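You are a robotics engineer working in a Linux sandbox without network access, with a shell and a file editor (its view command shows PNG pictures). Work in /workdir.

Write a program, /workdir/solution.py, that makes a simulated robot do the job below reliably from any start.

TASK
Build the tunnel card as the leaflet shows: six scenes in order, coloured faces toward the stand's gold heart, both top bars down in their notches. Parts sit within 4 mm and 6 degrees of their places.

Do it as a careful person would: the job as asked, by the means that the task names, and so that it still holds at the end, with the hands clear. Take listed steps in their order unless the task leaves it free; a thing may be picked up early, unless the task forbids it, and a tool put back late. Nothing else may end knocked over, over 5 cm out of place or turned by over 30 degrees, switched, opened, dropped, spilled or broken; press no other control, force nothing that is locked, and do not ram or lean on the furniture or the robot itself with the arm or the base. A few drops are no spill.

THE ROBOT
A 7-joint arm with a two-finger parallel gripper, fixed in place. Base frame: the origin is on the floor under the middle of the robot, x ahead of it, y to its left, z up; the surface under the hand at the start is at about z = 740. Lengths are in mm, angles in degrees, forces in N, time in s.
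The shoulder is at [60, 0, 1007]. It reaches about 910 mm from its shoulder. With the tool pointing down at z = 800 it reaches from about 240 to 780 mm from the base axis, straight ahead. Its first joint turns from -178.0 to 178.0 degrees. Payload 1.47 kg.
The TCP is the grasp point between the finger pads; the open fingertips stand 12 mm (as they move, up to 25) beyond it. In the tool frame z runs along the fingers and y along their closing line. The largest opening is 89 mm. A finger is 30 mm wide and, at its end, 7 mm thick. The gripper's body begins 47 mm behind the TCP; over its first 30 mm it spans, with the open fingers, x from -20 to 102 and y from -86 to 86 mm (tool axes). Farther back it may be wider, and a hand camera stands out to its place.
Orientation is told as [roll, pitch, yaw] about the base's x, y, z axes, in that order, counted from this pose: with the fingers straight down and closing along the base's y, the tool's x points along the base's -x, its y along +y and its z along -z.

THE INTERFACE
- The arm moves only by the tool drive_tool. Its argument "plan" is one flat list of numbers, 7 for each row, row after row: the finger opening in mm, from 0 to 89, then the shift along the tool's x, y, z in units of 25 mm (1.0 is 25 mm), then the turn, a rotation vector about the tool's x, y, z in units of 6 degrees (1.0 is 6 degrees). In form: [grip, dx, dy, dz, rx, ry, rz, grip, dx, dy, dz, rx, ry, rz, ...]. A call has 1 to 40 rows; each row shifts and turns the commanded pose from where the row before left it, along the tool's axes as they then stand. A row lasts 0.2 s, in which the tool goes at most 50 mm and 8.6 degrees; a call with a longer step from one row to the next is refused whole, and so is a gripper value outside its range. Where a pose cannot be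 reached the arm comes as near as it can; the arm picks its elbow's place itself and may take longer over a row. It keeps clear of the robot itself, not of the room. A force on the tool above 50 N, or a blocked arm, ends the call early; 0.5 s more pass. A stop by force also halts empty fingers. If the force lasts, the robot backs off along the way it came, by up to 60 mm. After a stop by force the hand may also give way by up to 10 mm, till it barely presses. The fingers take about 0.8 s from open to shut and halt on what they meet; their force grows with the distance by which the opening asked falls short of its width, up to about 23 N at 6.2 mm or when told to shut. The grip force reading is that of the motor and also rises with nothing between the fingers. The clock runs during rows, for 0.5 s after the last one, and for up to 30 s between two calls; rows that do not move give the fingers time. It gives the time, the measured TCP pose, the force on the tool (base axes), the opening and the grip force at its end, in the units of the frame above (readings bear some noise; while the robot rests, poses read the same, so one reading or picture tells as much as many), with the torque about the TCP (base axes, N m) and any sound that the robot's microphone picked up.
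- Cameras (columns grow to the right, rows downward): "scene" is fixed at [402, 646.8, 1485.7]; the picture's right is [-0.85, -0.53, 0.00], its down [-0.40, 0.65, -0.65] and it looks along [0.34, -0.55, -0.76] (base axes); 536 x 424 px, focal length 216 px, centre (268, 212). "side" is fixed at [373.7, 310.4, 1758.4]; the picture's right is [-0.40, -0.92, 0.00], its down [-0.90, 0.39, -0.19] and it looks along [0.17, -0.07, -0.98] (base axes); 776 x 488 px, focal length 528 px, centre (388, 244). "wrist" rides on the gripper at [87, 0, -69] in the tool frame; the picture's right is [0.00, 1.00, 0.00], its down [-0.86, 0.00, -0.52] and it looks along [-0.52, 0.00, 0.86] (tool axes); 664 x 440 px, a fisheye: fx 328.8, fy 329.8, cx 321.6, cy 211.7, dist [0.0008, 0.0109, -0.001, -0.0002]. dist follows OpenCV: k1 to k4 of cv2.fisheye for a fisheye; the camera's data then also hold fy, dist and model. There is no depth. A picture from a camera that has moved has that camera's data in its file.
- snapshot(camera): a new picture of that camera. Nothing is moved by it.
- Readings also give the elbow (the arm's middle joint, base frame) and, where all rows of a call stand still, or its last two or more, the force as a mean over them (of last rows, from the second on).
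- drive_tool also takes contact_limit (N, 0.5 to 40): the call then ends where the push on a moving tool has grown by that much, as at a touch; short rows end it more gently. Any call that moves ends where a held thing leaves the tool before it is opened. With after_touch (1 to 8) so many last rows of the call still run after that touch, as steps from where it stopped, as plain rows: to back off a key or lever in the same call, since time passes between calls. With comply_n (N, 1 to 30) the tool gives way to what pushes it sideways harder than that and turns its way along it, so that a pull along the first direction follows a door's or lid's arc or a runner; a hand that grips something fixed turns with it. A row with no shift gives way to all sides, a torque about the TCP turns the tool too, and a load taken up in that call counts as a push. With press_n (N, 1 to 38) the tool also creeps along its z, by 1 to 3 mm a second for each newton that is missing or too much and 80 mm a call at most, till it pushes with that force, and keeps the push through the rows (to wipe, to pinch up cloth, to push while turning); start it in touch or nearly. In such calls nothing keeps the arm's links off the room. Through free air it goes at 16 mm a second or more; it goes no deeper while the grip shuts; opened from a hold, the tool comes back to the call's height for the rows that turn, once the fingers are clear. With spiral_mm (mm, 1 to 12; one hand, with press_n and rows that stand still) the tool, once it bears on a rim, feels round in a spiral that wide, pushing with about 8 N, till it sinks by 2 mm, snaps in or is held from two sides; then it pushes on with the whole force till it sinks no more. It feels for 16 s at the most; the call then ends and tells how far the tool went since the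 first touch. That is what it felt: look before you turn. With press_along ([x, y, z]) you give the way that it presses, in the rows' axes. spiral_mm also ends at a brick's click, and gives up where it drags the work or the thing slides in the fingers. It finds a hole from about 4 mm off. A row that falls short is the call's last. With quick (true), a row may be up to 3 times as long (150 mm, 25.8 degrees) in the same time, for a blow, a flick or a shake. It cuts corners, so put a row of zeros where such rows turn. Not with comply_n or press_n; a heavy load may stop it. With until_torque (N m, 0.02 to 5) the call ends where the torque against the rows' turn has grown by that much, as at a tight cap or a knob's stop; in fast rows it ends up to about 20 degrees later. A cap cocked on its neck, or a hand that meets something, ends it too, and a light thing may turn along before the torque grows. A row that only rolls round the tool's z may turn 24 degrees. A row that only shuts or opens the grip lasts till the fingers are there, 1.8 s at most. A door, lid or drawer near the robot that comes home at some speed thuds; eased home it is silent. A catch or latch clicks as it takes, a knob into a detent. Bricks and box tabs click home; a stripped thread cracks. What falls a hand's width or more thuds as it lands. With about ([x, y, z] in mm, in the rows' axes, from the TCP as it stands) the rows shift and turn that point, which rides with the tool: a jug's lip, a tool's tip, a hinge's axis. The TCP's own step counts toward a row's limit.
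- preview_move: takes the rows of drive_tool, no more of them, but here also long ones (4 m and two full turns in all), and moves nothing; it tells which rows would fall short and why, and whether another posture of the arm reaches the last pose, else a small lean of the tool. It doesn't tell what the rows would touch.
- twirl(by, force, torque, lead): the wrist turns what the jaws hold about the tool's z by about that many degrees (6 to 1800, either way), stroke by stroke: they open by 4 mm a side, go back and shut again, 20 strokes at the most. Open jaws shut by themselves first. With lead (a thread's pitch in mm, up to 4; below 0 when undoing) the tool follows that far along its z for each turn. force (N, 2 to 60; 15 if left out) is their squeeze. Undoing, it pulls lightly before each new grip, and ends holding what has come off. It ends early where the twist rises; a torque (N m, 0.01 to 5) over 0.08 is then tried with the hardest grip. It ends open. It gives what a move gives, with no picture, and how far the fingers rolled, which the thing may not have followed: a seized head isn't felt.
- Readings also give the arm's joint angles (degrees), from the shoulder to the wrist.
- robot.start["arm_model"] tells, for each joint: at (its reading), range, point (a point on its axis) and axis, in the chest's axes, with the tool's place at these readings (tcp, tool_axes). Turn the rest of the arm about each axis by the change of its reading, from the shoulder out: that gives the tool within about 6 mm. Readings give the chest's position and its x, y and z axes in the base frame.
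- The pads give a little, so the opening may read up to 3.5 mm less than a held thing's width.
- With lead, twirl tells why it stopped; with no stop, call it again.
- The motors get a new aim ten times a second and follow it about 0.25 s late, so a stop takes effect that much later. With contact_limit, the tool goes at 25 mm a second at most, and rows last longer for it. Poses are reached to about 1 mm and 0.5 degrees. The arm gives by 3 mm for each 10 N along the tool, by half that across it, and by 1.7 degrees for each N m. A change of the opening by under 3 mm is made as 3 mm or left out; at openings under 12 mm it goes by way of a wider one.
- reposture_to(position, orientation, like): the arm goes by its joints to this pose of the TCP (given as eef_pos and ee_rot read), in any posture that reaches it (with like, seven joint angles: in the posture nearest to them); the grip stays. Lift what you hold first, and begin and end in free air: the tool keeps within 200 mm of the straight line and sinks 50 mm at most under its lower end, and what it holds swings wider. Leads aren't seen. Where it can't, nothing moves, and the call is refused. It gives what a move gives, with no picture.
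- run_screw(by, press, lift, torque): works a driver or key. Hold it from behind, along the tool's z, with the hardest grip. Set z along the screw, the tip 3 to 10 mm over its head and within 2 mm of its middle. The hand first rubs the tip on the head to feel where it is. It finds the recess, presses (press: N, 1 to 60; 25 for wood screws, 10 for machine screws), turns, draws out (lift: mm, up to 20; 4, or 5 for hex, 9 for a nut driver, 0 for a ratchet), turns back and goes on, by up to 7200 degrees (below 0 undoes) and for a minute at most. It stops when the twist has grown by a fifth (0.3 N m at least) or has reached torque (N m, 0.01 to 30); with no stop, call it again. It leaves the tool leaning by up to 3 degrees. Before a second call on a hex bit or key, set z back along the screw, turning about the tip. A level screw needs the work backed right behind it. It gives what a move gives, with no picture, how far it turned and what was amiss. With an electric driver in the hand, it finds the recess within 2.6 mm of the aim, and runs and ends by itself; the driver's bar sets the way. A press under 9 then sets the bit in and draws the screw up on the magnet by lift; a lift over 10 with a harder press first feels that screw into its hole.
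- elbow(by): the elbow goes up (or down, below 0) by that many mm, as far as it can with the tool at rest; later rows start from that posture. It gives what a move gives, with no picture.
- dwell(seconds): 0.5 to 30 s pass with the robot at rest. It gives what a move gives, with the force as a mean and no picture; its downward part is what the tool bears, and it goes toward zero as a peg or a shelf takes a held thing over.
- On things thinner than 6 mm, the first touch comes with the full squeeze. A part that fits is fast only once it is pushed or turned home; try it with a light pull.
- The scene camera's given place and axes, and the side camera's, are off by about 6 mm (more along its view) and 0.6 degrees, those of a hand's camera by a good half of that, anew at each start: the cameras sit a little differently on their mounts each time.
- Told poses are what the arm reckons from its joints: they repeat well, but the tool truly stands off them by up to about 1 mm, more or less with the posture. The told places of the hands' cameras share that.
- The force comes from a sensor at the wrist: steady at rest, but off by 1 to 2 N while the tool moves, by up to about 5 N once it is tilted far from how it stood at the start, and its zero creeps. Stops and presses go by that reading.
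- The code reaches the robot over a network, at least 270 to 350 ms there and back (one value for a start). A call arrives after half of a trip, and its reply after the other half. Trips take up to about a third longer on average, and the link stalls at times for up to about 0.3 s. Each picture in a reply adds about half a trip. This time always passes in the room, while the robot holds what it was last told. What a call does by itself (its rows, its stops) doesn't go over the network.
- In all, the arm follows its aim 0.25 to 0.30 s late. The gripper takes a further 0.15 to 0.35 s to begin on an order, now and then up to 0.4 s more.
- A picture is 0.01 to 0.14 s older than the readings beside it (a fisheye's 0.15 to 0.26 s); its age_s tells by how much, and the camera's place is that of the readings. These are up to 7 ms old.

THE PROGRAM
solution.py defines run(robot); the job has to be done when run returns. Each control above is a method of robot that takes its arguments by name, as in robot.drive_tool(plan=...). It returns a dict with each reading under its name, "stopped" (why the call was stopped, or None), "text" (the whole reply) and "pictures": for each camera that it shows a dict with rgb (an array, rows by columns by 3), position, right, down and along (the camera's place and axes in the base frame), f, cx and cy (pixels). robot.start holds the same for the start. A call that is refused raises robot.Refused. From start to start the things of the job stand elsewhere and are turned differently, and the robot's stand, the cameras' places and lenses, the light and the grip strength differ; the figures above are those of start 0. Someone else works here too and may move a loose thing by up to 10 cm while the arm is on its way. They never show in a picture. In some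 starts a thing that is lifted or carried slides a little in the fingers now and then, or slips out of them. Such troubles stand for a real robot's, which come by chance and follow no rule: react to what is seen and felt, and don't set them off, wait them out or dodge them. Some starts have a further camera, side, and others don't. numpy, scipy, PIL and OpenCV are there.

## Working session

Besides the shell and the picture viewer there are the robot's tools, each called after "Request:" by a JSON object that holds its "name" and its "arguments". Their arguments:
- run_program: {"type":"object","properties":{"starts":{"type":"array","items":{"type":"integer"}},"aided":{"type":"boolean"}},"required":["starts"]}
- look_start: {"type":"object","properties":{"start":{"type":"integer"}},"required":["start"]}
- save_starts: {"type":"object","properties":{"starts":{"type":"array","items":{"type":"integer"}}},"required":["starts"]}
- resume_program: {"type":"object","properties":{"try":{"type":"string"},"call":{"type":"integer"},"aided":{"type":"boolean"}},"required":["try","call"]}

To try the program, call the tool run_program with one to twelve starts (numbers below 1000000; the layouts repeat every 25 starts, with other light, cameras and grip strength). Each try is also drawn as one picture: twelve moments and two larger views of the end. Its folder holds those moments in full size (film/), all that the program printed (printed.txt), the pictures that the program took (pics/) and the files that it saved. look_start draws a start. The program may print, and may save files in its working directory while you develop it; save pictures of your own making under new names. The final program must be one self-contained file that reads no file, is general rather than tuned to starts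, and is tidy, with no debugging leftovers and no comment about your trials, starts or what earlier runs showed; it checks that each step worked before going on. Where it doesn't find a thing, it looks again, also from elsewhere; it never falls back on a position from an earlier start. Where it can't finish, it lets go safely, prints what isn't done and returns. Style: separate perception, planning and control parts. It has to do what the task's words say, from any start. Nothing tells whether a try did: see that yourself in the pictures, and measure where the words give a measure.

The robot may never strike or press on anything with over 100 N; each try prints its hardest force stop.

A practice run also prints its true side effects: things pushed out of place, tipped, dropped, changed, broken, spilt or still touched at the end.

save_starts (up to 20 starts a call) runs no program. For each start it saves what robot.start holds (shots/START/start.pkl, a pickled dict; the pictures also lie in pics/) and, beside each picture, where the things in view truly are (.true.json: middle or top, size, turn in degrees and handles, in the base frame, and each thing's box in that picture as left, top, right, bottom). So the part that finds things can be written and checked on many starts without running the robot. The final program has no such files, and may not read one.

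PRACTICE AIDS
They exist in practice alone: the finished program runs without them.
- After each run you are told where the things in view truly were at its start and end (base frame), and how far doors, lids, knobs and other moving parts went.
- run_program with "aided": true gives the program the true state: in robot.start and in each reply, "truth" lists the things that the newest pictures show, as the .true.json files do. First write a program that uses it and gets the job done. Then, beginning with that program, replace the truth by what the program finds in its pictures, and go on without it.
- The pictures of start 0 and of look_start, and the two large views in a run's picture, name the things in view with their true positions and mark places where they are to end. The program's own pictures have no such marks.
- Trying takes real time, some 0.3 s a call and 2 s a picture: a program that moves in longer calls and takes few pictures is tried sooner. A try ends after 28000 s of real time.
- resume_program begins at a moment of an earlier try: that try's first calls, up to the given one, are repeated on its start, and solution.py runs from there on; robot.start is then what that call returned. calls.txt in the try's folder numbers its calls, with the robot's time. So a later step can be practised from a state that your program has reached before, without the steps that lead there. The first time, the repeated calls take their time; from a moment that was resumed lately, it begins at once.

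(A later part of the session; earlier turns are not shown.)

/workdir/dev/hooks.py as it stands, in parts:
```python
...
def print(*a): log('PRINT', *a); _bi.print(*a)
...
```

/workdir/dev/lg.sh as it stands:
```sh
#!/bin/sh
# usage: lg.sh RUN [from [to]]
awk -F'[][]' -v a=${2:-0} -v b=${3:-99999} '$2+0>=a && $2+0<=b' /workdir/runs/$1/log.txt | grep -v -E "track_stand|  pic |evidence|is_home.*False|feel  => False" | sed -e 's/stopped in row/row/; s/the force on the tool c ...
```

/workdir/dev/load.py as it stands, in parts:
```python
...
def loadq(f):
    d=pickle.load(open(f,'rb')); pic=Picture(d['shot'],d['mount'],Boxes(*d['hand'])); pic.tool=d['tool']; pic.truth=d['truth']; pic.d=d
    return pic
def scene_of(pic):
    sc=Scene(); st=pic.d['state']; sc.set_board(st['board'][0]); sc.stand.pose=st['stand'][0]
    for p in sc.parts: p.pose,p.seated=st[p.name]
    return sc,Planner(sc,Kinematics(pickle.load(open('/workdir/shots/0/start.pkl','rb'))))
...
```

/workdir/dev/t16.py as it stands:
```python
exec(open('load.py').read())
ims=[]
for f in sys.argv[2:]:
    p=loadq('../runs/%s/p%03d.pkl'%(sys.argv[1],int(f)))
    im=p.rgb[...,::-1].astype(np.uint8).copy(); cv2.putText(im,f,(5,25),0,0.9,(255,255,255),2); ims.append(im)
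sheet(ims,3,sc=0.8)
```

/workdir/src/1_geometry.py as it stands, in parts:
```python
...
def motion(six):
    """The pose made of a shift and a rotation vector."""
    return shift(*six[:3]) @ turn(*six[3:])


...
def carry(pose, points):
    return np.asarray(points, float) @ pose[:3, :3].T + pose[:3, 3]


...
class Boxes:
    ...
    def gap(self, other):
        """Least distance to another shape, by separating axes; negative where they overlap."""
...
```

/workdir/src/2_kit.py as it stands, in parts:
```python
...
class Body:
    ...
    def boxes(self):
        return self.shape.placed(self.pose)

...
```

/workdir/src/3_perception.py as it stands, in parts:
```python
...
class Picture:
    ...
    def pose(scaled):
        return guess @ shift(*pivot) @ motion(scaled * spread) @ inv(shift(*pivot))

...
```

Request:
{"name": "run_program", "arguments": {"starts": [112,113,114,115,116,117,118,119,120,121,122,123]}}

```text
start 112: the program ran to its end; ended at 1047 s after 635 calls; force stops 0; side effects: none; picture: runs/026_start112/film.png
truly, at the start (base frame, mm): sky scene card middle [659.0, -35.0, 801.0], turned -90.0 degrees; mountain scene card middle [614.0, 415.0, 801.0], turned -90.0 degrees; forest scene card middle [704.0, -35.0, 801.0], turned -90.0 degrees; cottage scene card middle [704.0, 415.0, 801.0], turned -90.0 degrees; garden scene card middle [614.0, -35.0, 801.0], turned -90.0 degrees; window scene card middle [655.0, 415.0, 802.0], turned -90.0 degrees; notched top bar middle [537.0, 278.0, 765.0], turned 0.0 degrees; notched top bar middle [537.0, 102.0, 765.0], turned 0.0 degrees; teal work board middle [622.0, 190.0, 752.0], turned -90.0 degrees
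truly, at the end (base frame, mm): sky scene card middle [738.0, 190.0, 823.0], turned -90.0 degrees; mountain scene card middle [716.0, 190.0, 823.0], turned -90.0 degrees; forest scene card middle [694.0, 191.0, 823.0], turned -90.0 degrees; cottage scene card middle [672.0, 190.0, 823.0], turned -90.0 degrees; garden scene card middle [650.0, 190.0, 823.0], turned -90.0 degrees; window scene card middle [628.0, 190.0, 823.0], turned -90.0 degrees; notched top bar middle [683.0, 235.0, 873.0], turned -89.0 degrees; notched top bar middle [683.0, 145.0, 873.0], turned -90.0 degrees; grooved card stand middle [683.0, 190.0, 775.0], turned -90.0 degrees; teal work board middle [623.0, 190.0, 752.0], turned -90.0 degrees; tunnel card leaflet middle [924.0, 143.0, 873.0], turned -96.0 degrees
sky card: it slid in the fingers and was put back
sky card: it slipped out of the fingers
mountain card: it slipped out of the fingers
mountain card: the fingers met something before they were round it
The tunnel card is built.

start 113: the program ran to its end; ended at 867 s after 552 calls; force stops 0; side effects: none; picture: runs/026_start113/film.png
truly, at the start (base frame, mm): sky scene card middle [509.0, -35.0, 801.0], turned -90.0 degrees; mountain scene card middle [464.0, 415.0, 801.0], turned -90.0 degrees; forest scene card middle [554.0, -35.0, 801.0], turned -90.0 degrees; cottage scene card middle [554.0, 415.0, 801.0], turned -90.0 degrees; garden scene card middle [464.0, -35.0, 801.0], turned -90.0 degrees; window scene card middle [505.0, 415.0, 802.0], turned -90.0 degrees; notched top bar middle [387.0, 278.0, 765.0], turned 0.0 degrees; notched top bar middle [387.0, 102.0, 765.0], turned 0.0 degrees; grooved card stand middle [532.0, 190.0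, 775.0], turned -90.0 degrees; teal work board middle [472.0, 190.0, 752.0], turned -90.0 degrees; tunnel card leaflet middle [796.0, 164.0, 873.0], turned -79.0 degrees
truly, at the end (base frame, mm): sky scene card middle [586.0, 189.0, 823.0], turned -89.0 degrees; mountain scene card middle [565.0, 188.0, 823.0], turned -89.0 degrees; forest scene card middle [543.0, 188.0, 823.0], turned -90.0 degrees; cottage scene card middle [520.0, 187.0, 823.0], turned -89.0 degrees; garden scene card middle [499.0, 187.0, 823.0], turned -89.0 degrees; window scene card middle [477.0, 187.0, 823.0], turned -89.0 degrees; notched top bar middle [531.0, 233.0, 873.0], turned -89.0 degrees; notched top bar middle [532.0, 143.0, 873.0], turned -89.0 degrees; grooved card stand middle [532.0, 188.0, 775.0], turned -89.0 degrees; teal work board middle [472.0, 190.0, 752.0], turned -90.0 degrees
sky card: it slipped out of the fingers
window card: it slipped out of the fingers
The tunnel card is built.

start 114: the program ran to its end; ended at 978 s after 605 calls; force stops 0; side effects: none; picture: runs/026_start114/film.png
truly, at the start (base frame, mm): sky scene card middle [509.0, -35.0, 801.0], turned -90.0 degrees; mountain scene card middle [464.0, 415.0, 801.0], turned -90.0 degrees; forest scene card middle [554.0, -35.0, 801.0], turned -90.0 degrees; cottage scene card middle [554.0, 415.0, 801.0], turned -90.0 degrees; garden scene card middle [464.0, -35.0, 801.0], turned -90.0 degrees; window scene card middle [505.0, 415.0, 802.0], turned -90.0 degrees; notched top bar middle [387.0, 278.0, 765.0], turned 0.0 degrees; notched top bar middle [387.0, 102.0, 765.0], turned 0.0 degrees
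truly, at the end (base frame, mm): sky scene card middle [593.0, 189.0, 823.0], turned -91.0 degrees; mountain scene card middle [571.0, 188.0, 823.0], turned -91.0 degrees; forest scene card middle [549.0, 189.0, 823.0], turned -91.0 degrees; cottage scene card middle [528.0, 189.0, 823.0], turned -91.0 degrees; garden scene card middle [506.0, 190.0, 823.0], turned -91.0 degrees; window scene card middle [483.0, 190.0, 823.0], turned -91.0 degrees; notched top bar middle [539.0, 234.0, 873.0], turned -91.0 degrees; notched top bar middle [538.0, 144.0, 873.0], turned -91.0 degrees; grooved card stand middle [539.0, 189.0, 775.0], turned -91.0 degrees; teal work board middle [472.0, 190.0, 752.0], turned -90.0 degrees; tunnel card leaflet middle [770.0, 149.0, 873.0], turned -86.0 degrees
forest card: it slipped out of the fingers
garden card: it slipped out of the fingers
The tunnel card is built.

start 115: the program ran to its end; ended at 824 s after 558 calls; force stops 0; side effects: none; picture: runs/026_start115/film.png
truly, at the start (base frame, mm): sky scene card middle [509.0, 115.0, 801.0], turned -90.0 degrees; mountain scene card middle [463.0, 565.0, 801.0], turned -90.0 degrees; forest scene card middle [554.0, 115.0, 801.0], turned -90.0 degrees; cottage scene card middle [554.0, 565.0, 801.0], turned -90.0 degrees; garden scene card middle [464.0, 115.0, 801.0], turned -90.0 degrees; window scene card middle [505.0, 565.0, 802.0], turned -90.0 degrees; notched top bar middle [387.0, 428.0, 765.0], turned 0.0 degrees; notched top bar middle [387.0, 252.0, 765.0], turned 0.0 degrees; grooved card stand middle [532.0, 340.0, 775.0], turned -90.0 degrees; teal work board middle [472.0, 340.0, 752.0], turned -90.0 degrees; tunnel card leaflet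 middle [777.0, 299.0, 873.0], turned -91.0 degrees
truly, at the end (base frame, mm): sky scene card middle [587.0, 340.0, 823.0], turned -90.0 degrees; mountain scene card middle [565.0, 340.0, 823.0], turned -90.0 degrees; forest scene card middle [543.0, 340.0, 823.0], turned -90.0 degrees; cottage scene card middle [521.0, 340.0, 823.0], turned -90.0 degrees; garden scene card middle [499.0, 340.0, 823.0], turned -90.0 degrees; window scene card middle [477.0, 341.0, 823.0], turned -90.0 degrees; notched top bar middle [532.0, 385.0, 873.0], turned -90.0 degrees; notched top bar middle [532.0, 295.0, 873.0], turned -90.0 degrees; grooved card stand middle [532.0, 340.0, 775.0], turned -90.0 degrees; teal work board middle [472.0, 340.0, 752.0], turned -90.0 degrees; tunnel card leaflet middle [777.0, 299.0, 873.0], turned -91.0 degrees
mountain card: it slipped out of the fingers
cottage card: it slipped out of the fingers
cottage card: the fingers met something before they were round it
The tunnel card is built.

start 116: the program ran to its end; ended at 1610 s after 1045 calls; force stops 0; side effects: none; picture: runs/026_start116/film.png
truly, at the start (base frame, mm): sky scene card middle [509.0, 65.0, 801.0], turned -90.0 degrees; mountain scene card middle [463.0, 515.0, 801.0], turned -90.0 degrees; forest scene card middle [554.0, 65.0, 801.0], turned -90.0 degrees; cottage scene card middle [554.0, 515.0, 801.0], turned -90.0 degrees; garden scene card middle [464.0, 65.0, 801.0], turned -90.0 degrees; window scene card middle [505.0, 515.0, 802.0], turned -90.0 degrees; notched top bar middle [387.0, 378.0, 765.0], turned 0.0 degrees; notched top bar middle [387.0, 202.0, 765.0], turned 0.0 degrees; grooved card stand middle [532.0,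 290.0, 775.0], turned -90.0 degrees; teal work board middle [472.0, 290.0, 752.0], turned -90.0 degrees; tunnel card leaflet middle [769.0, 263.0, 873.0], turned -92.0 degrees
truly, at the end (base frame, mm): sky scene card middle [588.0, 291.0, 823.0], turned -90.0 degrees; mountain scene card middle [461.0, 521.0, 801.0], turned -90.0 degrees; forest scene card middle [555.0, 66.0, 801.0], turned -90.0 degrees; cottage scene card middle [553.0, 526.0, 801.0], turned -90.0 degrees; garden scene card middle [465.0, 66.0, 801.0], turned -90.0 degrees; window scene card middle [453.0, 569.0, 822.0], turned -137.0 degrees; notched top bar middle [388.0, 379.0, 765.0], turned 0.0 degrees; notched top bar middle [388.0, 203.0, 765.0], turned 0.0 degrees; grooved card stand middle [533.0, 291.0, 775.0], turned -90.0 degrees; teal work board middle [473.0, 291.0, 752.0], turned -90.0 degrees; tunnel card leaflet middle [769.0, 263.0, 873.0], turned -92.0 degrees
sky card: it slipped out of the fingers
mountain card: it slipped out of the fingers
mountain card: it is not seen well enough
mountain card: it is not seen well enough
mountain card: it is not seen well enough
Not in its seat: mountain card, forest card, cottage card, garden card, window card, right bar, left bar

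start 117: the program ran to its end; ended at 1417 s after 872 calls; force stops 0; side effects: none; picture: runs/026_start117/film.png
truly, at the start (base frame, mm): sky scene card middle [559.0, 15.0, 801.0], turned -90.0 degrees; mountain scene card middle [514.0, 465.0, 801.0], turned -90.0 degrees; forest scene card middle [604.0, 15.0, 801.0], turned -90.0 degrees; cottage scene card middle [604.0, 465.0, 801.0], turned -90.0 degrees; garden scene card middle [514.0, 15.0, 801.0], turned -90.0 degrees; window scene card middle [555.0, 465.0, 802.0], turned -90.0 degrees; notched top bar middle [437.0, 328.0, 765.0], turned 0.0 degrees; notched top bar middle [437.0, 152.0, 765.0], turned 0.0 degrees; teal work board middle [522.0, 240.0, 752.0], turned -90.0 degrees; grooved card stand middle [582.0, 240.0, 775.0], turned -90.0 degrees
truly, at the end (base frame, mm): sky scene card middle [637.0, 240.0, 823.0], turned -90.0 degrees; mountain scene card middle [615.0, 240.0, 823.0], turned -90.0 degrees; forest scene card middle [593.0, 240.0, 823.0], turned -90.0 degrees; cottage scene card middle [571.0, 240.0, 823.0], turned -90.0 degrees; garden scene card middle [549.0, 240.0, 823.0], turned -90.0 degrees; window scene card middle [527.0, 240.0, 823.0], turned -90.0 degrees; notched top bar middle [582.0, 285.0, 873.0], turned -89.0 degrees; notched top bar middle [582.0, 195.0, 873.0], turned -90.0 degrees; grooved card stand middle [582.0, 240.0, 775.0], turned -90.0 degrees; teal work board middle [522.0, 240.0, 752.0], turned -90.0 degrees
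mountain card: it slipped out of the fingers
garden card: it slipped out of the fingers
window card: it does not go into its place
left bar: it slipped out of the fingers
The tunnel card is built.

start 118: the program ran to its end; ended at 865 s after 553 calls; force stops 0; side effects: none; picture: runs/026_start118/film.png
truly, at the start (base frame, mm): sky scene card middle [609.0, 65.0, 801.0], turned -90.0 degrees; mountain scene card middle [563.0, 515.0, 801.0], turned -90.0 degrees; forest scene card middle [654.0, 65.0, 801.0], turned -90.0 degrees; cottage scene card middle [654.0, 515.0, 801.0], turned -90.0 degrees; garden scene card middle [564.0, 65.0, 801.0], turned -90.0 degrees; window scene card middle [605.0, 515.0, 802.0], turned -90.0 degrees; notched top bar middle [487.0, 378.0, 765.0], turned 0.0 degrees; notched top bar middle [487.0, 202.0, 765.0], turned 0.0 degrees
truly, at the end (base frame, mm): sky scene card middle [687.0, 291.0, 823.0], turned -90.0 degrees; mountain scene card middle [665.0, 290.0, 823.0], turned -90.0 degrees; forest scene card middle [643.0, 291.0, 823.0], turned -90.0 degrees; cottage scene card middle [621.0, 290.0, 823.0], turned -90.0 degrees; garden scene card middle [599.0, 291.0, 823.0], turned -90.0 degrees; window scene card middle [577.0, 290.0, 823.0], turned -90.0 degrees; notched top bar middle [632.0, 336.0, 873.0], turned -90.0 degrees; notched top bar middle [632.0, 245.0, 873.0], turned -90.0 degrees; grooved card stand middle [632.0, 290.0, 775.0], turned -90.0 degrees; teal work board middle [572.0, 290.0, 752.0], turned -90.0 degrees
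sky card: it slipped out of the fingers
forest card: it slipped out of the fingers
The tunnel card is built.

start 119: the program ran to its end; ended at 2527 s after 1386 calls; force stops 0; side effects: none; picture: runs/026_start119/film.png
truly, at the start (base frame, mm): sky scene card middle [559.0, 15.0, 801.0], turned -90.0 degrees; mountain scene card middle [514.0, 465.0, 801.0], turned -90.0 degrees; forest scene card middle [604.0, 15.0, 801.0], turned -90.0 degrees; cottage scene card middle [604.0, 465.0, 801.0], turned -90.0 degrees; garden scene card middle [514.0, 15.0, 801.0], turned -90.0 degrees; window scene card middle [555.0, 465.0, 802.0], turned -90.0 degrees; notched top bar middle [437.0, 328.0, 765.0], turned 0.0 degrees; notched top bar middle [437.0, 152.0, 765.0], turned 0.0 degrees; teal work board middle [522.0, 240.0, 752.0], turned -90.0 degrees; grooved card stand middle [582.0, 240.0, 775.0], turned -90.0 degrees
truly, at the end (base frame, mm): sky scene card middle [634.0, 258.0, 823.0], turned -83.0 degrees; mountain scene card middle [612.0, 255.0, 823.0], turned -84.0 degrees; forest scene card middle [591.0, 254.0, 823.0], turned -84.0 degrees; cottage scene card middle [569.0, 251.0, 823.0], turned -84.0 degrees; garden scene card middle [547.0, 248.0, 823.0], turned -84.0 degrees; window scene card middle [525.0, 246.0, 823.0], turned -84.0 degrees; notched top bar middle [575.0, 297.0, 873.0], turned -84.0 degrees; notched top bar middle [585.0, 207.0, 873.0], turned -84.0 degrees; grooved card stand middle [580.0, 252.0, 775.0], turned -84.0 degrees; teal work board middle [521.0, 240.0, 752.0], turned -90.0 degrees
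mountain card: it slipped out of the fingers
mountain card: it slipped out of the fingers
garden card: it slipped out of the fingers
The tunnel card is built.

start 120: the program ran to its end; ended at 909 s after 581 calls; force stops 0; side effects: none; picture: runs/026_start120/film.png
truly, at the start (base frame, mm): sky scene card middle [609.0, 65.0, 801.0], turned -90.0 degrees; mountain scene card middle [563.0, 515.0, 801.0], turned -90.0 degrees; forest scene card middle [654.0, 65.0, 801.0], turned -90.0 degrees; cottage scene card middle [654.0, 515.0, 801.0], turned -90.0 degrees; garden scene card middle [564.0, 65.0, 801.0], turned -90.0 degrees; window scene card middle [605.0, 515.0, 802.0], turned -90.0 degrees; notched top bar middle [487.0, 378.0, 765.0], turned 0.0 degrees; notched top bar middle [487.0, 202.0, 765.0], turned 0.0 degrees
truly, at the end (base frame, mm): sky scene card middle [687.0, 290.0, 823.0], turned -90.0 degrees; mountain scene card middle [665.0, 290.0, 823.0], turned -90.0 degrees; forest scene card middle [643.0, 290.0, 823.0], turned -90.0 degrees; cottage scene card middle [621.0, 290.0, 823.0], turned -90.0 degrees; garden scene card middle [599.0, 290.0, 823.0], turned -90.0 degrees; window scene card middle [577.0, 290.0, 823.0], turned -90.0 degrees; notched top bar middle [632.0, 335.0, 873.0], turned -90.0 degrees; notched top bar middle [632.0, 245.0, 873.0], turned -90.0 degrees; grooved card stand middle [632.0, 290.0, 775.0], turned -90.0 degrees; teal work board middle [572.0, 290.0, 752.0], turned -90.0 degrees; tunnel card leaflet middle [881.0, 313.0, 873.0], turned -86.0 degrees
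sky card: it slipped out of the fingers
sky card: it slipped out of the fingers
window card: it slipped out of the fingers
The tunnel card is built.

start 121: the program ran to its end; ended at 772 s after 481 calls; force stops 0; side effects: none; picture: runs/026_start121/film.png
truly, at the start (base frame, mm): sky scene card middle [609.0, 65.0, 801.0], turned -90.0 degrees; mountain scene card middle [563.0, 515.0, 801.0], turned -90.0 degrees; forest scene card middle [654.0, 65.0, 801.0], turned -90.0 degrees; cottage scene card middle [654.0, 515.0, 801.0], turned -90.0 degrees; garden scene card middle [564.0, 65.0, 801.0], turned -90.0 degrees; window scene card middle [605.0, 515.0, 802.0], turned -90.0 degrees; notched top bar middle [487.0, 378.0, 765.0], turned 0.0 degrees; notched top bar middle [487.0, 202.0, 765.0], turned 0.0 degrees; teal work board middle [572.0, 290.0, 752.0], turned -90.0 degrees; grooved card stand middle [632.0, 290.0, 775.0], turned -90.0 degrees
truly, at the end (base frame, mm): sky scene card middle [687.0, 291.0, 823.0], turned -90.0 degrees; mountain scene card middle [665.0, 291.0, 823.0], turned -90.0 degrees; forest scene card middle [643.0, 290.0, 823.0], turned -90.0 degrees; cottage scene card middle [621.0, 290.0, 823.0], turned -90.0 degrees; garden scene card middle [599.0, 290.0, 823.0], turned -90.0 degrees; window scene card middle [578.0, 290.0, 824.0], turned -90.0 degrees; notched top bar middle [633.0, 335.0, 873.0], turned -90.0 degrees; notched top bar middle [633.0, 246.0, 873.0], turned -90.0 degrees; grooved card stand middle [632.0, 291.0, 775.0], turned -90.0 degrees; teal work board middle [572.0, 290.0, 752.0], turned -90.0 degrees
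forest card: it slipped out of the fingers
left bar: it slipped out of the fingers
The tunnel card is built.

start 122: the program ran to its end; ended at 889 s after 559 calls; force stops 0; side effects: none; picture: runs/026_start122/film.png
truly, at the start (base frame, mm): sky scene card middle [509.0, 115.0, 801.0], turned -90.0 degrees; mountain scene card middle [463.0, 565.0, 801.0], turned -90.0 degrees; forest scene card middle [554.0, 115.0, 801.0], turned -90.0 degrees; cottage scene card middle [554.0, 565.0, 801.0], turned -90.0 degrees; garden scene card middle [464.0, 115.0, 801.0], turned -90.0 degrees; window scene card middle [505.0, 565.0, 802.0], turned -90.0 degrees; notched top bar middle [387.0, 428.0, 765.0], turned 0.0 degrees; notched top bar middle [387.0, 252.0, 765.0], turned 0.0 degrees
truly, at the end (base frame, mm): sky scene card middle [587.0, 340.0, 823.0], turned -90.0 degrees; mountain scene card middle [565.0, 341.0, 823.0], turned -90.0 degrees; forest scene card middle [543.0, 340.0, 823.0], turned -90.0 degrees; cottage scene card middle [521.0, 341.0, 823.0], turned -90.0 degrees; garden scene card middle [499.0, 340.0, 823.0], turned -90.0 degrees; window scene card middle [477.0, 341.0, 823.0], turned -90.0 degrees; notched top bar middle [532.0, 386.0, 873.0], turned -90.0 degrees; notched top bar middle [532.0, 296.0, 873.0], turned -90.0 degrees; grooved card stand middle [532.0, 341.0, 775.0], turned -90.0 degrees; teal work board middle [472.0, 340.0, 752.0], turned -90.0 degrees
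garden card: it slipped out of the fingers
window card: it slipped out of the fingers
The tunnel card is built.

start 123: the program ran to its end; ended at 1172 s after 675 calls; force stops 0; side effects: none; picture: runs/026_start123/film.png
truly, at the start (base frame, mm): sky scene card middle [559.0, -35.0, 801.0], turned -90.0 degrees; mountain scene card middle [514.0, 415.0, 801.0], turned -90.0 degrees; forest scene card middle [604.0, -35.0, 801.0], turned -90.0 degrees; cottage scene card middle [604.0, 415.0, 801.0], turned -90.0 degrees; garden scene card middle [514.0, -35.0, 801.0], turned -90.0 degrees; window scene card middle [555.0, 415.0, 802.0], turned -90.0 degrees; notched top bar middle [437.0, 278.0, 765.0], turned 0.0 degrees; notched top bar middle [437.0, 102.0, 765.0], turned 0.0 degrees; teal work board middle [522.0, 190.0, 752.0], turned -90.0 degrees; grooved card stand middle [582.0, 190.0, 775.0], turned -90.0 degrees
truly, at the end (base frame, mm): sky scene card middle [637.0, 191.0, 823.0], turned -90.0 degrees; mountain scene card middle [615.0, 191.0, 823.0], turned -90.0 degrees; forest scene card middle [593.0, 191.0, 823.0], turned -90.0 degrees; cottage scene card middle [571.0, 190.0, 823.0], turned -90.0 degrees; garden scene card middle [549.0, 190.0, 823.0], turned -90.0 degrees; window scene card middle [527.0, 190.0, 823.0], turned -90.0 degrees; notched top bar middle [582.0, 235.0, 873.0], turned -90.0 degrees; notched top bar middle [582.0, 145.0, 873.0], turned 90.0 degrees; grooved card stand middle [582.0, 190.0, 775.0], turned -90.0 degrees; teal work board middle [522.0, 190.0, 752.0], turned -90.0 degrees; tunnel card leaflet middle [823.0, 104.0, 873.0], turned -89.0 degrees
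mountain card: it slipped out of the fingers
right bar: it slipped out of the fingers
The tunnel card is built.
```

```bash
cd /workdir; dev/lg.sh 026_start116 150 900 | grep -v held_pose | head -50; echo; grep -h "grasp width" runs/026*/log.txt | awk '{print $NF}' | sort -n | uniq -c | tr '\n' ';'
```

```text
[ 152.5] fit_anyhow sky card [p15,p16,p17,p18] => Fit([588.6 296.4 837.8 78.7 -61.6 -79.2] hits 390 miss 7 doubt 0.16) (2.7s)
[ 152.5] misplaced [p12,p13,p14,p15,p16,p17] => [] 
[ 152.5] choose_transfer sky card => T(depth 34 open 20 scoop 0 at [ 0. 43.3] pick [588. 286.3 880. 90.2 0. -13.5] -> hover 44 [587.7 290. 823.1 69.3 -69.3 -69.3]) 
[ 172.1] grasp width 2.1
[ 194.7] stop [587.7 290.4 866.6 90.1 0.3 -0.1] row 27: touch [-0.1, -0.8, 0.6] w 2.1
[ 194.7] feel => True 
[ 209.6] fit_standing sky card [p21,p22] => Fit([587.5 290.7 823.4 69.6 -69. -69.4] hits 133 miss 9 doubt 0.97) 
[ 209.6] is_home sky card => True 
[ 209.6] misplaced [] => [] 
[ 215.5] fit_standing mountain card [p23] => Fit([464.6 515. 801.2 67.7 -67.9 -70.3] hits 122 miss 3 doubt 0.45) 
[ 215.5] misplaced [] => [] 
[ 215.5] choose_transfer mountain card => T(depth 34 open 20 scoop 0 at [ 0. 43.3] pick [462.8 515. 844.6 89.9 0. 0. ] -> hover 44 [565.8 290.3 823.1 69.3 -69.3 -69.3]) 
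[ 230.0] grasp width 1.5
[ 242.8] PRINT forced drop mountain card [ 524.9 380. 1001.5 90. 0. -0.1]
[ 249.1] PRINT mountain card: it slipped out of the fingers
[ 258.0] pic-less reposture [ 32. 22. 35. 77. -26. 79. -101.] -> [ 58. 19. 2. 77. -14. 76. -108.] (0.557916001873761, 0.18017113440139657)
[ 267.9] find_roughly mountain card [p26,p27,p28] => [538. 415.2 873.6] 
[ 294.9] pic-less reposture [ 36. 32. 22. 64. -27. 87. -85.] -> [ 49. 31. 3. 64. -17. 85. -90.] (0.5744126817424465, 0.27352154772486853)
[ 299.3] fit_anyhow mountain card [p29,p30,p31,p32] => Fit([552.4 443.9 824.7 23.3 -57.7 -0.4] hits 474 miss 5 doubt 0.11) (3.2s)
[ 299.3] misplaced [p26,p27,p28,p29,p30,p31] => [] (2.0s)
[ 299.3] choose_transfer mountain card => T(depth 22 open 32 scoop 45 at [43.2 55.3] pick [558.5 479.9 881.8 155.6 -47.7 28.5] -> hover 40 [463.1 515.3 801.1 69.2 -69.3 -69.3]) (15.0s)
[ 340.9] grasp width 14.4
[ 366.2] stop [463.6 472.4 858.1 90.1 -0.1 -0.2] row 25: touch [0.1, -0.8, 1.1] w 2.1
[ 366.2] feel => True 
[ 376.6] fit_standing mountain card [p33] => Fit([462.2 521.5 801. 71.6 -72. -68.1] hits 84 miss 39 doubt 0.49) 
[ 381.2] fit_standing mountain card [p33,p34] => Fit([462.1 521.4 801.4 71.6 -71.9 -68.1] hits 170 miss 82 doubt 0.38) 
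[ 399.1] find_roughly mountain card [p35,p36,p37] => [433.1 490.3 873.6] 
[ 418.7] pic-less reposture [ 35. 40. 30. 52. -15. 95. 20.] -> [50. 37. 1. 52. 3. 94. 12.] (0.5710039094598667, 0.2373239111224762)
[ 430.6] fit_anyhow mountain card [p38,p39,p40,p41] => Fit([ 433.3 521.9 893.5 -123.4 -124.5 -1.2] hits 100 miss 219 doubt 0.31) (2.9s)
[ 458.9] pic-less reposture [ 38. 21. 29. 81. -23. 73. -119.] -> [ 60. 19. 2. 82. -13. 71. -125.] (0.2614652054221856, 0.11114150233241521)
[ 462.4] fit_anyhow mountain card [p42,p43,p44,p45] => Fit([471.5 521.7 807.5 -61.2 -61.1 75.2] hits 179 miss 241 doubt 0.71) 
[ 496.3] fit_anyhow mountain card [p46,p47,p48,p49] => Fit([ 457.1 522.1 842.4 -107.3 -102.7 40.1] hits 43 miss 262 doubt 0.40) (2.7s)
[ 527.1] fit_anyhow mountain card [p50,p51,p52,p53] => Fit([607.7 251.6 915.3 147.2 -9.5 89.1] hits 14 miss 37 doubt 3.62) 
[ 554.5] pic-less reposture [ 0. 12. 36. 89. -20. 73. -123.] -> [ 30. 10. 2. 89. -12. 71. -127.] (0.12357949601923172, 0.3150182982658741)
[ 557.9] fit_anyhow mountain card [p54,p55,p56,p57] => Fit([463.9 521.1 802.2 71.8 -70.8 -67.5] hits 66 miss 4 doubt 1.81) 
[ 581.0] pic-less reposture [30. 40. 26. 64. -5. 77. 48.] -> [45. 38. -0. 64. 12. 78. 40.] (0.30779182297232616, 0.08221790738817526)
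[ 592.9] fit_anyhow mountain card [p58,p59,p60,p61] => Fit([ 470.6 526.4 877.5 -134.1 -119. -12.7] hits 44 miss 177 doubt 0.44) (2.5s)
[ 623.5] fit_anyhow mountain card [p62,p63,p64,p65] => Fit([462.5 521.2 801. 71.4 -71.7 -67.9] hits 301 miss 53 doubt 0.15) (2.9s)
[ 651.8] pic-less reposture [ 35. 26. 30. 89. -28. 61. -115.] -> [ 56. 24. 3. 89. -14. 58. -123.] (0.8150023579430823, 0.2817684740703216)
[ 655.1] fit_anyhow mountain card [p66,p67,p68,p69] => Fit([ 449.9 523.1 839.8 -126.9 -107.9 0.2] hits 40 miss 200 doubt 0.36) (2.7s)
[ 689.8] fit_anyhow mountain card [p70,p71,p72,p73] => Fit([ 463.6 531.6 895.4 -114.8 127.9 0.4] hits 66 miss 163 doubt 0.37) (2.7s)
[ 721.6] fit_anyhow mountain card [p74,p75,p76,p77] => Fit([ 586.5 336.1 978.6 -128.9 106.1 63.1] hits 6 miss 171 doubt 4.16) (2.2s)
[ 749.1] pic-less reposture [ 19. 19. 28. 68. -22. 86. -124.] -> [ 38. 18. 2. 69. -12. 84. -129.] (0.09287733217168569, 0.16668121738267358)
[ 752.6] fit_anyhow mountain card [p78,p79,p80,p81] => Fit([462.4 522.5 800.3 71.2 -70.4 -68. ] hits 147 miss 3 doubt 1.25) 
[ 783.4] pic-less reposture [ 47. 47. 28. 53. -33. 88. -48.] -> [ 60. 45. 2. 53. -15. 85. -56.] (0.5149275199157104, 0.311835083918517)
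[ 787.7] fit_anyhow mountain card [p82,p83,p84,p85] => Fit([ 467.4 525.8 871.8 -133.9 -113.9 -11.3] hits 40 miss 214 doubt 0.32) (2.7s)
[ 787.7] PRINT mountain card: it is not seen well enough
[ 807.9] find_roughly mountain card [p86,p87,p88] => [433.1 490.3 873.6] 
[ 834.9] pic-less reposture [ 40. 30. 34. 70. -32. 87. -81.] -> [ 62. 27. 1. 70. -16. 83. -89.] (0.35822113095309727, 0.1580912880077218)
[ 839.3] fit_anyhow mountain card [p89,p90,p91,p92] => Fit([ 434.8 519.1 894. -122.7 -119. -3.8] hits 130 miss 278 doubt 0.30) (2.5s)

     14 1.5;     18 1.6;      9 1.7;     10 1.9;     36 2.0;      4 2.1;      1 3.2;      1 3.3;     10 5.9;     13 6.0;      3 6.1;      1 6.5;      1 7.2;      1 8.3;      1 10.1;      1 10.4;      1 12.7;      2 12.8;      1 14.3;      2 14.4;      1 20.3;      1 22.9;      1 32.0;      1 32.5;
```

```bash
cd /workdir/dev; python t16.py 026_start116 30 32 33 34 38 39 40 41 63
```

```text
(no output)
```

View /workdir/pics/a.png

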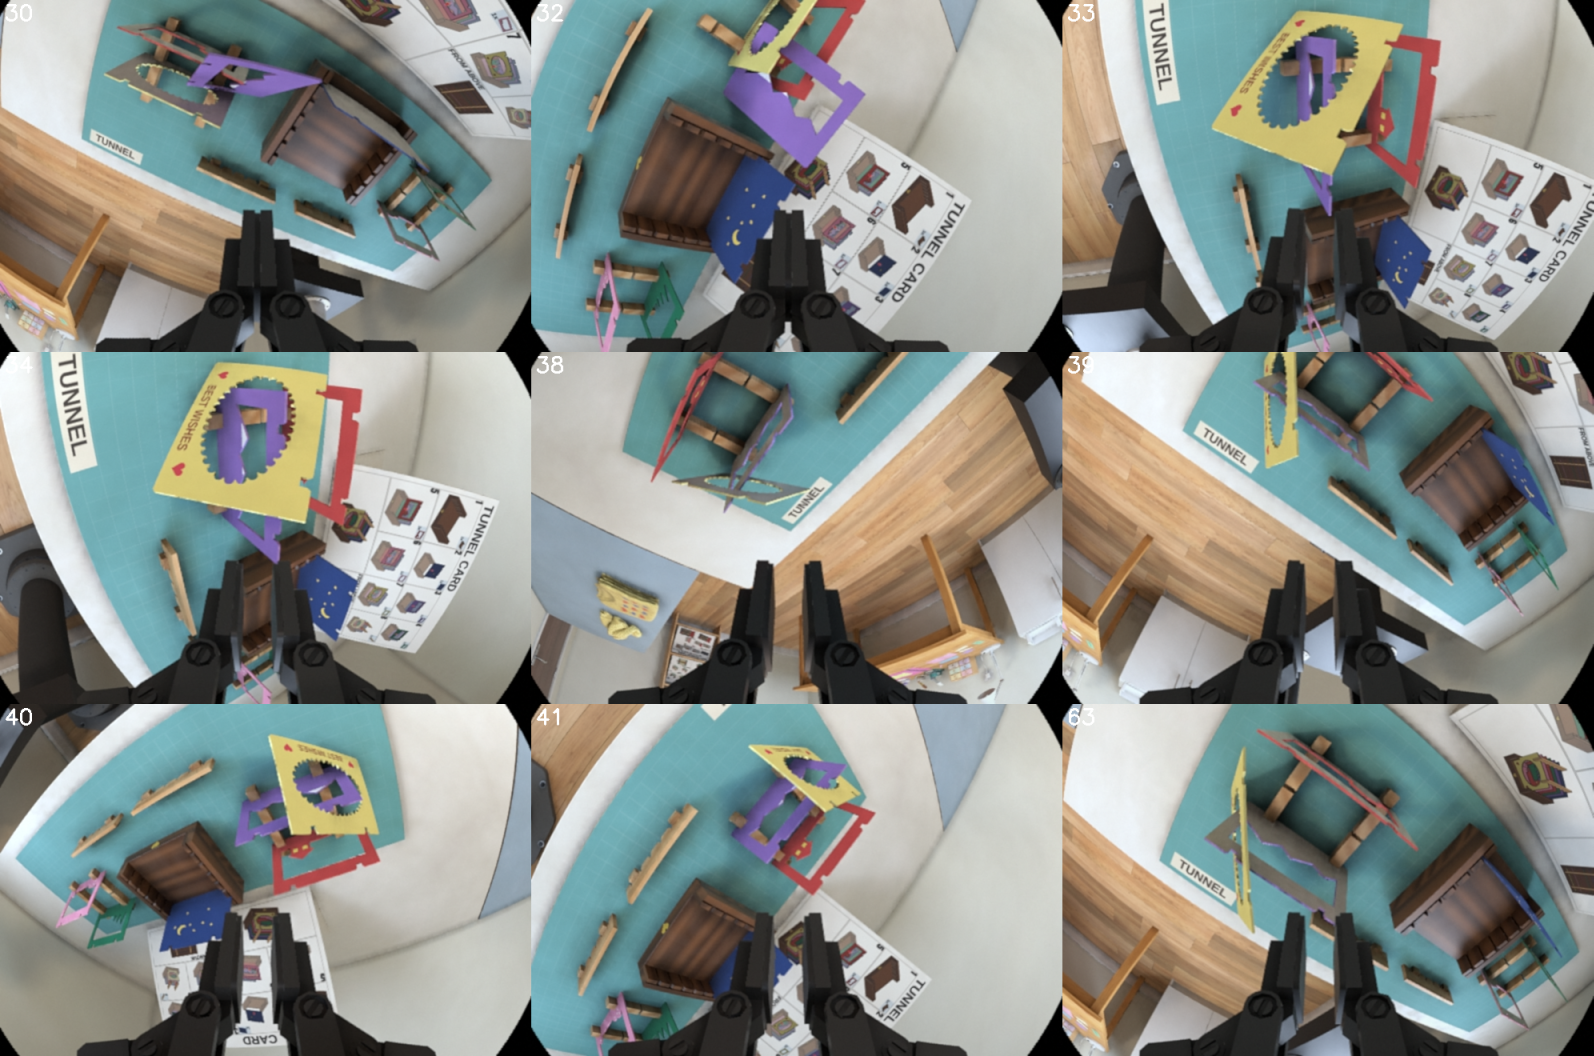

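```bash
cd /workdir/dev; cat > t20.py <<'E'
exec(open('load.py').read())
pics=[loadq(f'../runs/026_start116/p{n:03d}.pkl') for n in range(29,33)]; sc,pl=scene_of(pics[-1])
part=sc.cards[1]; part.pose=motion(np.array([552.4,443.9,824.7,23.3,-57.7,-0.4]))
corners=lambda p: carry(p.pose,np.array(list(product((-1,1),(-1,1),(0,))))*p.half)
print(corners(part), part.pose[:3,2])
for o in sc.parts+[sc.stand,sc.fixtures]:
    if o is not part: print(o.name, round(part.boxes.gap(o.boxes),1), o.pose[:3,3])
w=sc.cards[5]; print(carry(inv(w.pose),corners(part))); print(carry(inv(part.pose),corners(w)))
E
python t20.py; cd ..; dev/lg.sh 026_start119 150 2600 | grep -v -E "held_pose|misplaced \[\]|pic-less|find_rough|feel => True" | cut -c1-170 | head -70
```

```text
[[522.9  409.09 748.16]
 [504.03 506.23 783.28]
 [600.77 381.57 866.12]
 [581.9  478.71 901.24]] [-0.82 -0.33  0.47]
sky card 20.0 [588.83 289.99 823.09]
forest card 20.0 [552.49  65.15 801.08]
cottage card -15.0 [553.14 515.15 801.08]
garden card 20.0 [462.49  65.28 801.08]
window card -5.9 [508.14 515.21 801.08]
right bar 20.0 [387.69 202.39 764.58]
left bar 20.0 [387.94 378.39 764.58]
stand 20.0 [533.83 290.   748.59]
racks 2.4 [472.81 290.26 748.58]
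[[106.1  -52.92 -14.91]
 [  8.99 -17.8    4.1 ]
 [133.51  65.04 -92.83]
 [ 36.4  100.16 -73.82]]
[[-113.62  115.06  -46.21]
 [ -27.61  150.18    2.72]
 [ -86.22  -18.12    1.21]
 [  -0.21   17.     50.14]]
[ 155.3] grasp width 1.7
[ 168.5] PRINT forced drop mountain card [ 564.4 352.1 1000.4 89.9 0. 0.1]
[ 175.0] PRINT mountain card: it slipped out of the fingers
[ 194.2] search_stand [p19,p20,p21] => Fit([582.9 239.6 747.6 0. -0. -0. ] hits 261 miss 53 doubt 0.16) (2.2s)
[ 227.0] fit_anyhow mountain card [p22,p23,p24,p25] => Fit([ 597.4 357.5 827.4 19.1 24.5 -102.1] hits 441 miss 6 doubt 0.13) (3.0s)
[ 227.0] misplaced [p19,p20,p21,p22,p23,p24] => [] (2.2s)
[ 227.0] choose_transfer mountain card => T(depth 22 open 22 scoop 30 at [ -0.7 -55.2] pick [545.7 366.3 839.6 47.8 -49.4 9.9] -> hover 40 [512.4 464.4 800.1 -69.3 -69.2 
[ 260.9] grasp width 12.8
[ 285.7] stop [512.3 465.3 857.4 -89.9 -0.1 -14.8] row 24: touch [-0.8, 0.2, -0.5] w 2.0
[ 351.9] fit_anyhow mountain card [p29,p30,p31,p32] => Fit([510.8 466.1 799.6 -69.7 -70. 69.1] hits 431 miss 1 doubt 0.17) (3.0s)
[ 351.9] misplaced [p26,p27,p28,p29,p30,p31] => [] (2.1s)
[ 351.9] choose_transfer mountain card => T(depth 34 open 20 scoop 0 at [-65.5 -12.4] pick [510.9 400.6 812. 90.5 -0.4 -45. ] -> hover 40 [512.4 464.4 819.6 0.1 90. -0.1]
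[ 398.7] grasp width 2.0
[ 427.9] stop [513.1 452.2 885.3 -90. 0.1 -45. ] row 25: touch [-0.4, -0.4, -0.7] w 2.0
[ 492.2] fit_anyhow mountain card [p37,p38,p39,p40] => Fit([510.2 463.7 818.6 -0.3 88.8 0.3] hits 326 miss 3 doubt 0.16) (2.6s)
[ 492.2] misplaced [p34,p35,p36,p37,p38,p39] => [] 
[ 492.2] choose_transfer mountain card => T(depth 22 open 32 scoop 45 at [-74. 46.6] pick [498.7 507.4 889.5 109.4 -50.3 34.6] -> hover 40 [512.4 464.4 800.1 69.3 69.2 69
[ 544.8] grasp width 22.9
[ 548.4] stop [ 498.3 507.4 1013.7 109.4 -50.5 34.4] row 6: the held thing left the tool[0.5, -1.2, 0.4] w 0.0
[ 550.3] PRINT mountain card: it slipped out of the fingers
[ 600.0] fit_anyhow mountain card [p44,p45,p46,p47] => Fit([488.4 463.6 766.7 2.5 166.7 1.3] hits 503 miss 11 doubt 0.20) (2.7s)
[ 600.0] misplaced [p41,p42,p43,p44,p45,p46] => [] 
[ 600.0] choose_transfer mountain card => None (3.6s)
[ 600.0] find_blocker mountain card => None (4.1s)
[ 600.0] slide [515.7 506.9 800.5 45. -14.1 14.1] -> [394.7 507. 800.5]
[ 627.1] stop [516.8 507.1 801.4 45. -14.1 14.1] row 13: touch [0.0, -0.9, 1.2] w 0.0
[ 689.7] fit_anyhow mountain card [p51,p52,p53,p54] => Fit([479.3 463.4 761.8 0.7 169.3 -0.3] hits 587 miss 10 doubt 0.16) (2.4s)
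[ 689.7] misplaced [p48,p49,p50,p51,p52,p53] => [] 
[ 689.7] choose_transfer mountain card => None (3.2s)
[ 689.7] find_blocker mountain card => None (3.7s)
[ 689.7] slide [514.3 512.4 796.6 45. -20. 0. ] -> [402.4 512.5 796.6]
[ 716.3] stop [513.9 513. 792.9 45.2 -19.8 0.1] row 15: touch [0.1, -0.5, 1.2] w 0.0
[ 777.4] fit_anyhow mountain card [p58,p59,p60,p61] => Fit([467.2 463.3 760.5 -1.7 170.8 -0.7] hits 587 miss 7 doubt 0.16) (2.4s)
[ 777.4] misplaced [p55,p56,p57,p58,p59,p60] => [] 
[ 777.4] choose_transfer mountain card => None (3.3s)
[ 777.4] find_blocker mountain card => None (3.9s)
[ 777.4] slide [494.6 506.4 790.4 90. -0. -0. ] -> [394.9 506.5 790.4]
[ 803.2] stop [494.7 506.9 790.2 89.7 0.1 -0.1] row 14: touch [0.1, 0.1, 0.3] w 0.0
[ 862.3] fit_anyhow mountain card [p65,p66,p67,p68] => Fit([463.2 463.7 760.2 -1.6 171.3 -0.7] hits 587 miss 6 doubt 0.16) (2.4s)
[ 862.3] misplaced [p62,p63,p64,p65,p66,p67] => [] 
[ 862.3] choose_transfer mountain card => None (2.8s)
[ 862.3] find_blocker mountain card => None (3.8s)
[ 862.3] slide [492.3 421.8 790.6 90. -0. -0. ] -> [396.5 421.9 790.6]
[ 887.5] stop [493. 423. 790.3 89.9 -0.2 0.1] row 14: touch [0.2, 0.3, 0.5] w 0.0
[ 946.5] fit_anyhow mountain card [p72,p73,p74,p75] => Fit([461.7 463.5 759.9 -1.1 171.4 -0.6] hits 582 miss 8 doubt 0.15) (2.1s)
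[ 946.5] misplaced [p69,p70,p71,p72,p73,p74] => [] 
[ 946.5] choose_transfer mountain card => None (2.4s)
[ 946.5] find_blocker mountain card => None (3.1s)
[ 946.5] slide [489.5 506.4 789.5 135. -0. -0. ] -> [395.2 506.5 789.5]
[ 969.6] stop [490.3 507.5 790.1 135.2 -0.1 -0.3] row 13: touch [0.3, -0.2, 0.2] w 0.0
[1027.6] fit_anyhow mountain card [p79,p80,p81,p82] => Fit([455. 462.8 759.1 -1.7 171.9 -0.7] hits 576 miss 4 doubt 0.19) (2.1s)
[1027.6] misplaced [p76,p77,p78,p79,p80,p81] => [] 
[1027.6] choose_transfer mountain card => None (2.3s)
[1027.6] find_blocker mountain card => None (2.4s)
[1027.6] slide [482.6 505.8 788.4 45. -0. -0. ] -> [395. 505.9 788.4]
[1050.8] stop [483.6 506.1 790.2 44.9 -0.1 0.3] row 13: touch [-0.1, 0.1, 0.2] w 0.0
[1110.6] fit_anyhow mountain card [p86,p87,p88,p89] => Fit([452.4 462.6 759.2 -1.3 172.1 -0.7] hits 577 miss 6 doubt 0.16) (2.9s)
[1110.6] misplaced [p83,p84,p85,p86,p87,p88] => [] 
[1110.6] choose_transfer mountain card => None (2.5s)
[1110.6] find_blocker mountain card => None (4.1s)
[1110.6] slide [480.2 505.6 788.5 90. -0. -0. ] -> [395.2 505.7 788.5]
[1135.7] stop [481.1 505.3 788.6 90. -0.2 -0. ] row 12: touch [0.2, -0.2, 0.5] w 0.0
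[1194.3] fit_anyhow mountain card [p93,p94,p95,p96] => Fit([451.7 462.9 759.1 -1.1 172.1 -0.6] hits 577 miss 6 doubt 0.16) (2.6s)
[1194.3] misplaced [p90,p91,p92,p93,p94,p95] => [] 
[1194.3] choose_transfer mountain card => None (2.4s)
[1194.3] find_blocker mountain card => None (2.6s)
[1194.3] slide [480.6 420.8 789.1 -45. -0. -0. ] -> [396.3 420.9 789.1]
[1221.5] stop [481. 421. 789.9 -45.3 -0.2 0.1] row 13: touch [0.2, 0.0, 0.5] w 0.0
[1282.9] fit_anyhow mountain card [p100,p101,p102,p103] => Fit([450.3 462.9 759. -1.2 172.3 -0.6] hits 575 miss 6 doubt 0.16) (2.5s)
[1282.9] misplaced [p97,p98,p99,p100,p101,p102] => [] 
```

```bash
cd /workdir; dev/lg.sh 026_start119 1280 2600 | grep -v -E "held_pose|misplaced|pic-less|find_rough|feel => True|find_blocker|=> None" | cut -c1-170 | head -34; cd dev; python t16.py 026_start119 44 46 47 51 54 103
```

```text
[1282.9] fit_anyhow mountain card [p100,p101,p102,p103] => Fit([450.3 462.9 759. -1.2 172.3 -0.6] hits 575 miss 6 doubt 0.16) (2.5s)
[1282.9] slide [479.2 420.8 788.9 90. -0. -0. ] -> [396.4 420.9 788.9]
[1307.6] stop [479.7 420.5 788.6 90. -0.2 0.1] row 14: touch [-0.1, -0.3, 0.4] w 0.0
[1366.3] fit_anyhow mountain card [p107,p108,p109,p110] => Fit([448.5 462.9 758.7 -1.3 172.4 -0.6] hits 564 miss 5 doubt 0.16) (2.4s)
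[1366.3] slide [476.3 505.9 787.8 135. -0. -0. ] -> [395.2 506. 787.8]
[1391.4] stop [475.9 506.7 789.3 135.2 0.1 0. ] row 12: touch [0.0, 0.0, 0.6] w 0.0
[1448.7] fit_anyhow mountain card [p114,p115,p116,p117] => Fit([447.8 462.9 758.5 -1.3 172.5 -0.4] hits 566 miss 9 doubt 0.16) (2.7s)
[1448.7] slide [476.9 420.8 788.2 135. -0. -0. ] -> [396.5 420.9 788.2]
[1474.3] stop [477.9 421.8 789.5 134.8 -0.3 0. ] row 13: touch [-0.1, -0.2, 0.3] w 0.0
[1531.6] fit_anyhow mountain card [p121,p122,p123,p124] => Fit([446.5 462.9 758.6 -1.3 172.6 -0.4] hits 568 miss 10 doubt 0.16) (2.9s)
[1531.6] slide [517.4 470.6 796.6 45. -20. 0. ] -> [438.2 470.7 796.6]
[1557.5] stop [517.3 470.5 793. 45.1 -20. -0.1] row 14: touch [0.5, -0.6, 1.2] w 0.0
[1618.4] fit_anyhow mountain card [p128,p129,p130,p131] => Fit([418.7 452.2 748.6 -1.7 180. -0. ] hits 444 miss 6 doubt 0.11) (2.3s)
[1618.4] slide [483.7 453.5 774.3 90. -0. -0. ] -> [432.4 468.5 774.3]
[1645.9] stop [483.6 453.2 774.2 89.9 0.1 0.1] row 12: touch [0.3, -0.4, 0.1] w 0.0
[1703.7] fit_anyhow mountain card [p135,p136,p137,p138] => Fit([383.2 464.9 748.6 -0.9 180. -0. ] hits 476 miss 6 doubt 0.09) (2.8s)
[1703.7] choose_transfer mountain card => T(depth 14 open 17 scoop 30 at [79.7 52.3] pick [304.7 514.7 757.5 45.6 -42.8 42. ] -> hover 40 [512.4 464.4 800.1 69.2 -69.3 -6
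[1741.0] grasp width 6.1
[1766.5] stop [512.2 384.7 860.6 90. 0. -45.2] row 21: touch [0.2, -0.5, -0.8] w 2.0
[1778.8] fit_standing mountain card [p139] => Fit([510.9 470.8 800.1 69.2 -69.2 -69.1] hits 122 miss 2 doubt 0.46) 
[1778.8] choose_transfer mountain card => T(depth 34 open 20 scoop 0 at [ 0. 43.3] pick [510.8 470.9 843.4 90.1 -0. 0.1] -> hover 44 [613.3 254.4 822.1 72.1 -64.8 -64.8])
[1794.8] grasp width 1.7
[1825.1] stop [612.8 254. 866.3 96.1 -0.1 0.2] row 26: touch [-0.3, 0.1, 0.5] w 1.7
[1840.7] fit_standing mountain card [p144,p145] => Fit([612.6 254.3 822.2 71.1 -64.7 -65.1] hits 138 miss 3 doubt 1.05) 
[1840.7] is_home mountain card => True 
[1846.5] fit_standing forest card [p146] => Fit([604.3 14.6 800. 66.9 -66.7 -70.7] hits 91 miss 1 doubt 0.46) 
[1846.5] choose_transfer forest card => T(depth 34 open 20 scoop 0 at [ 0. 43.3] pick [601.3 14.6 843.5 90.1 0. -0. ] -> hover 44 [592. 252.2 822.1 72.1 -64.7 -64.7]) 
[1868.2] grasp width 1.7
[1900.1] stop [591.1 252.4 865.7 96.1 0.1 -0.1] row 27: touch [-0.6, -0.2, -0.3] w 1.7
[1915.6] fit_standing forest card [p151,p152] => Fit([590.7 253.1 823.5 71.8 -65. -64.7] hits 126 miss 6 doubt 1.08) 
[1915.6] is_home forest card => True 
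[1921.4] fit_standing cottage card [p153] => Fit([600.5 464.8 800.5 69.2 -69.1 -69.2] hits 95 miss 3 doubt 0.47) 
[1921.4] choose_transfer cottage card => T(depth 30 open 20 scoop 0 at [-1.3 47.5] pick [600.3 466.2 848. 90.1 0. -15. ] -> hover 44 [569.4 249.8 822.1 72. -64.8 -64.8]) 
[1938.0] grasp width 2.0
```

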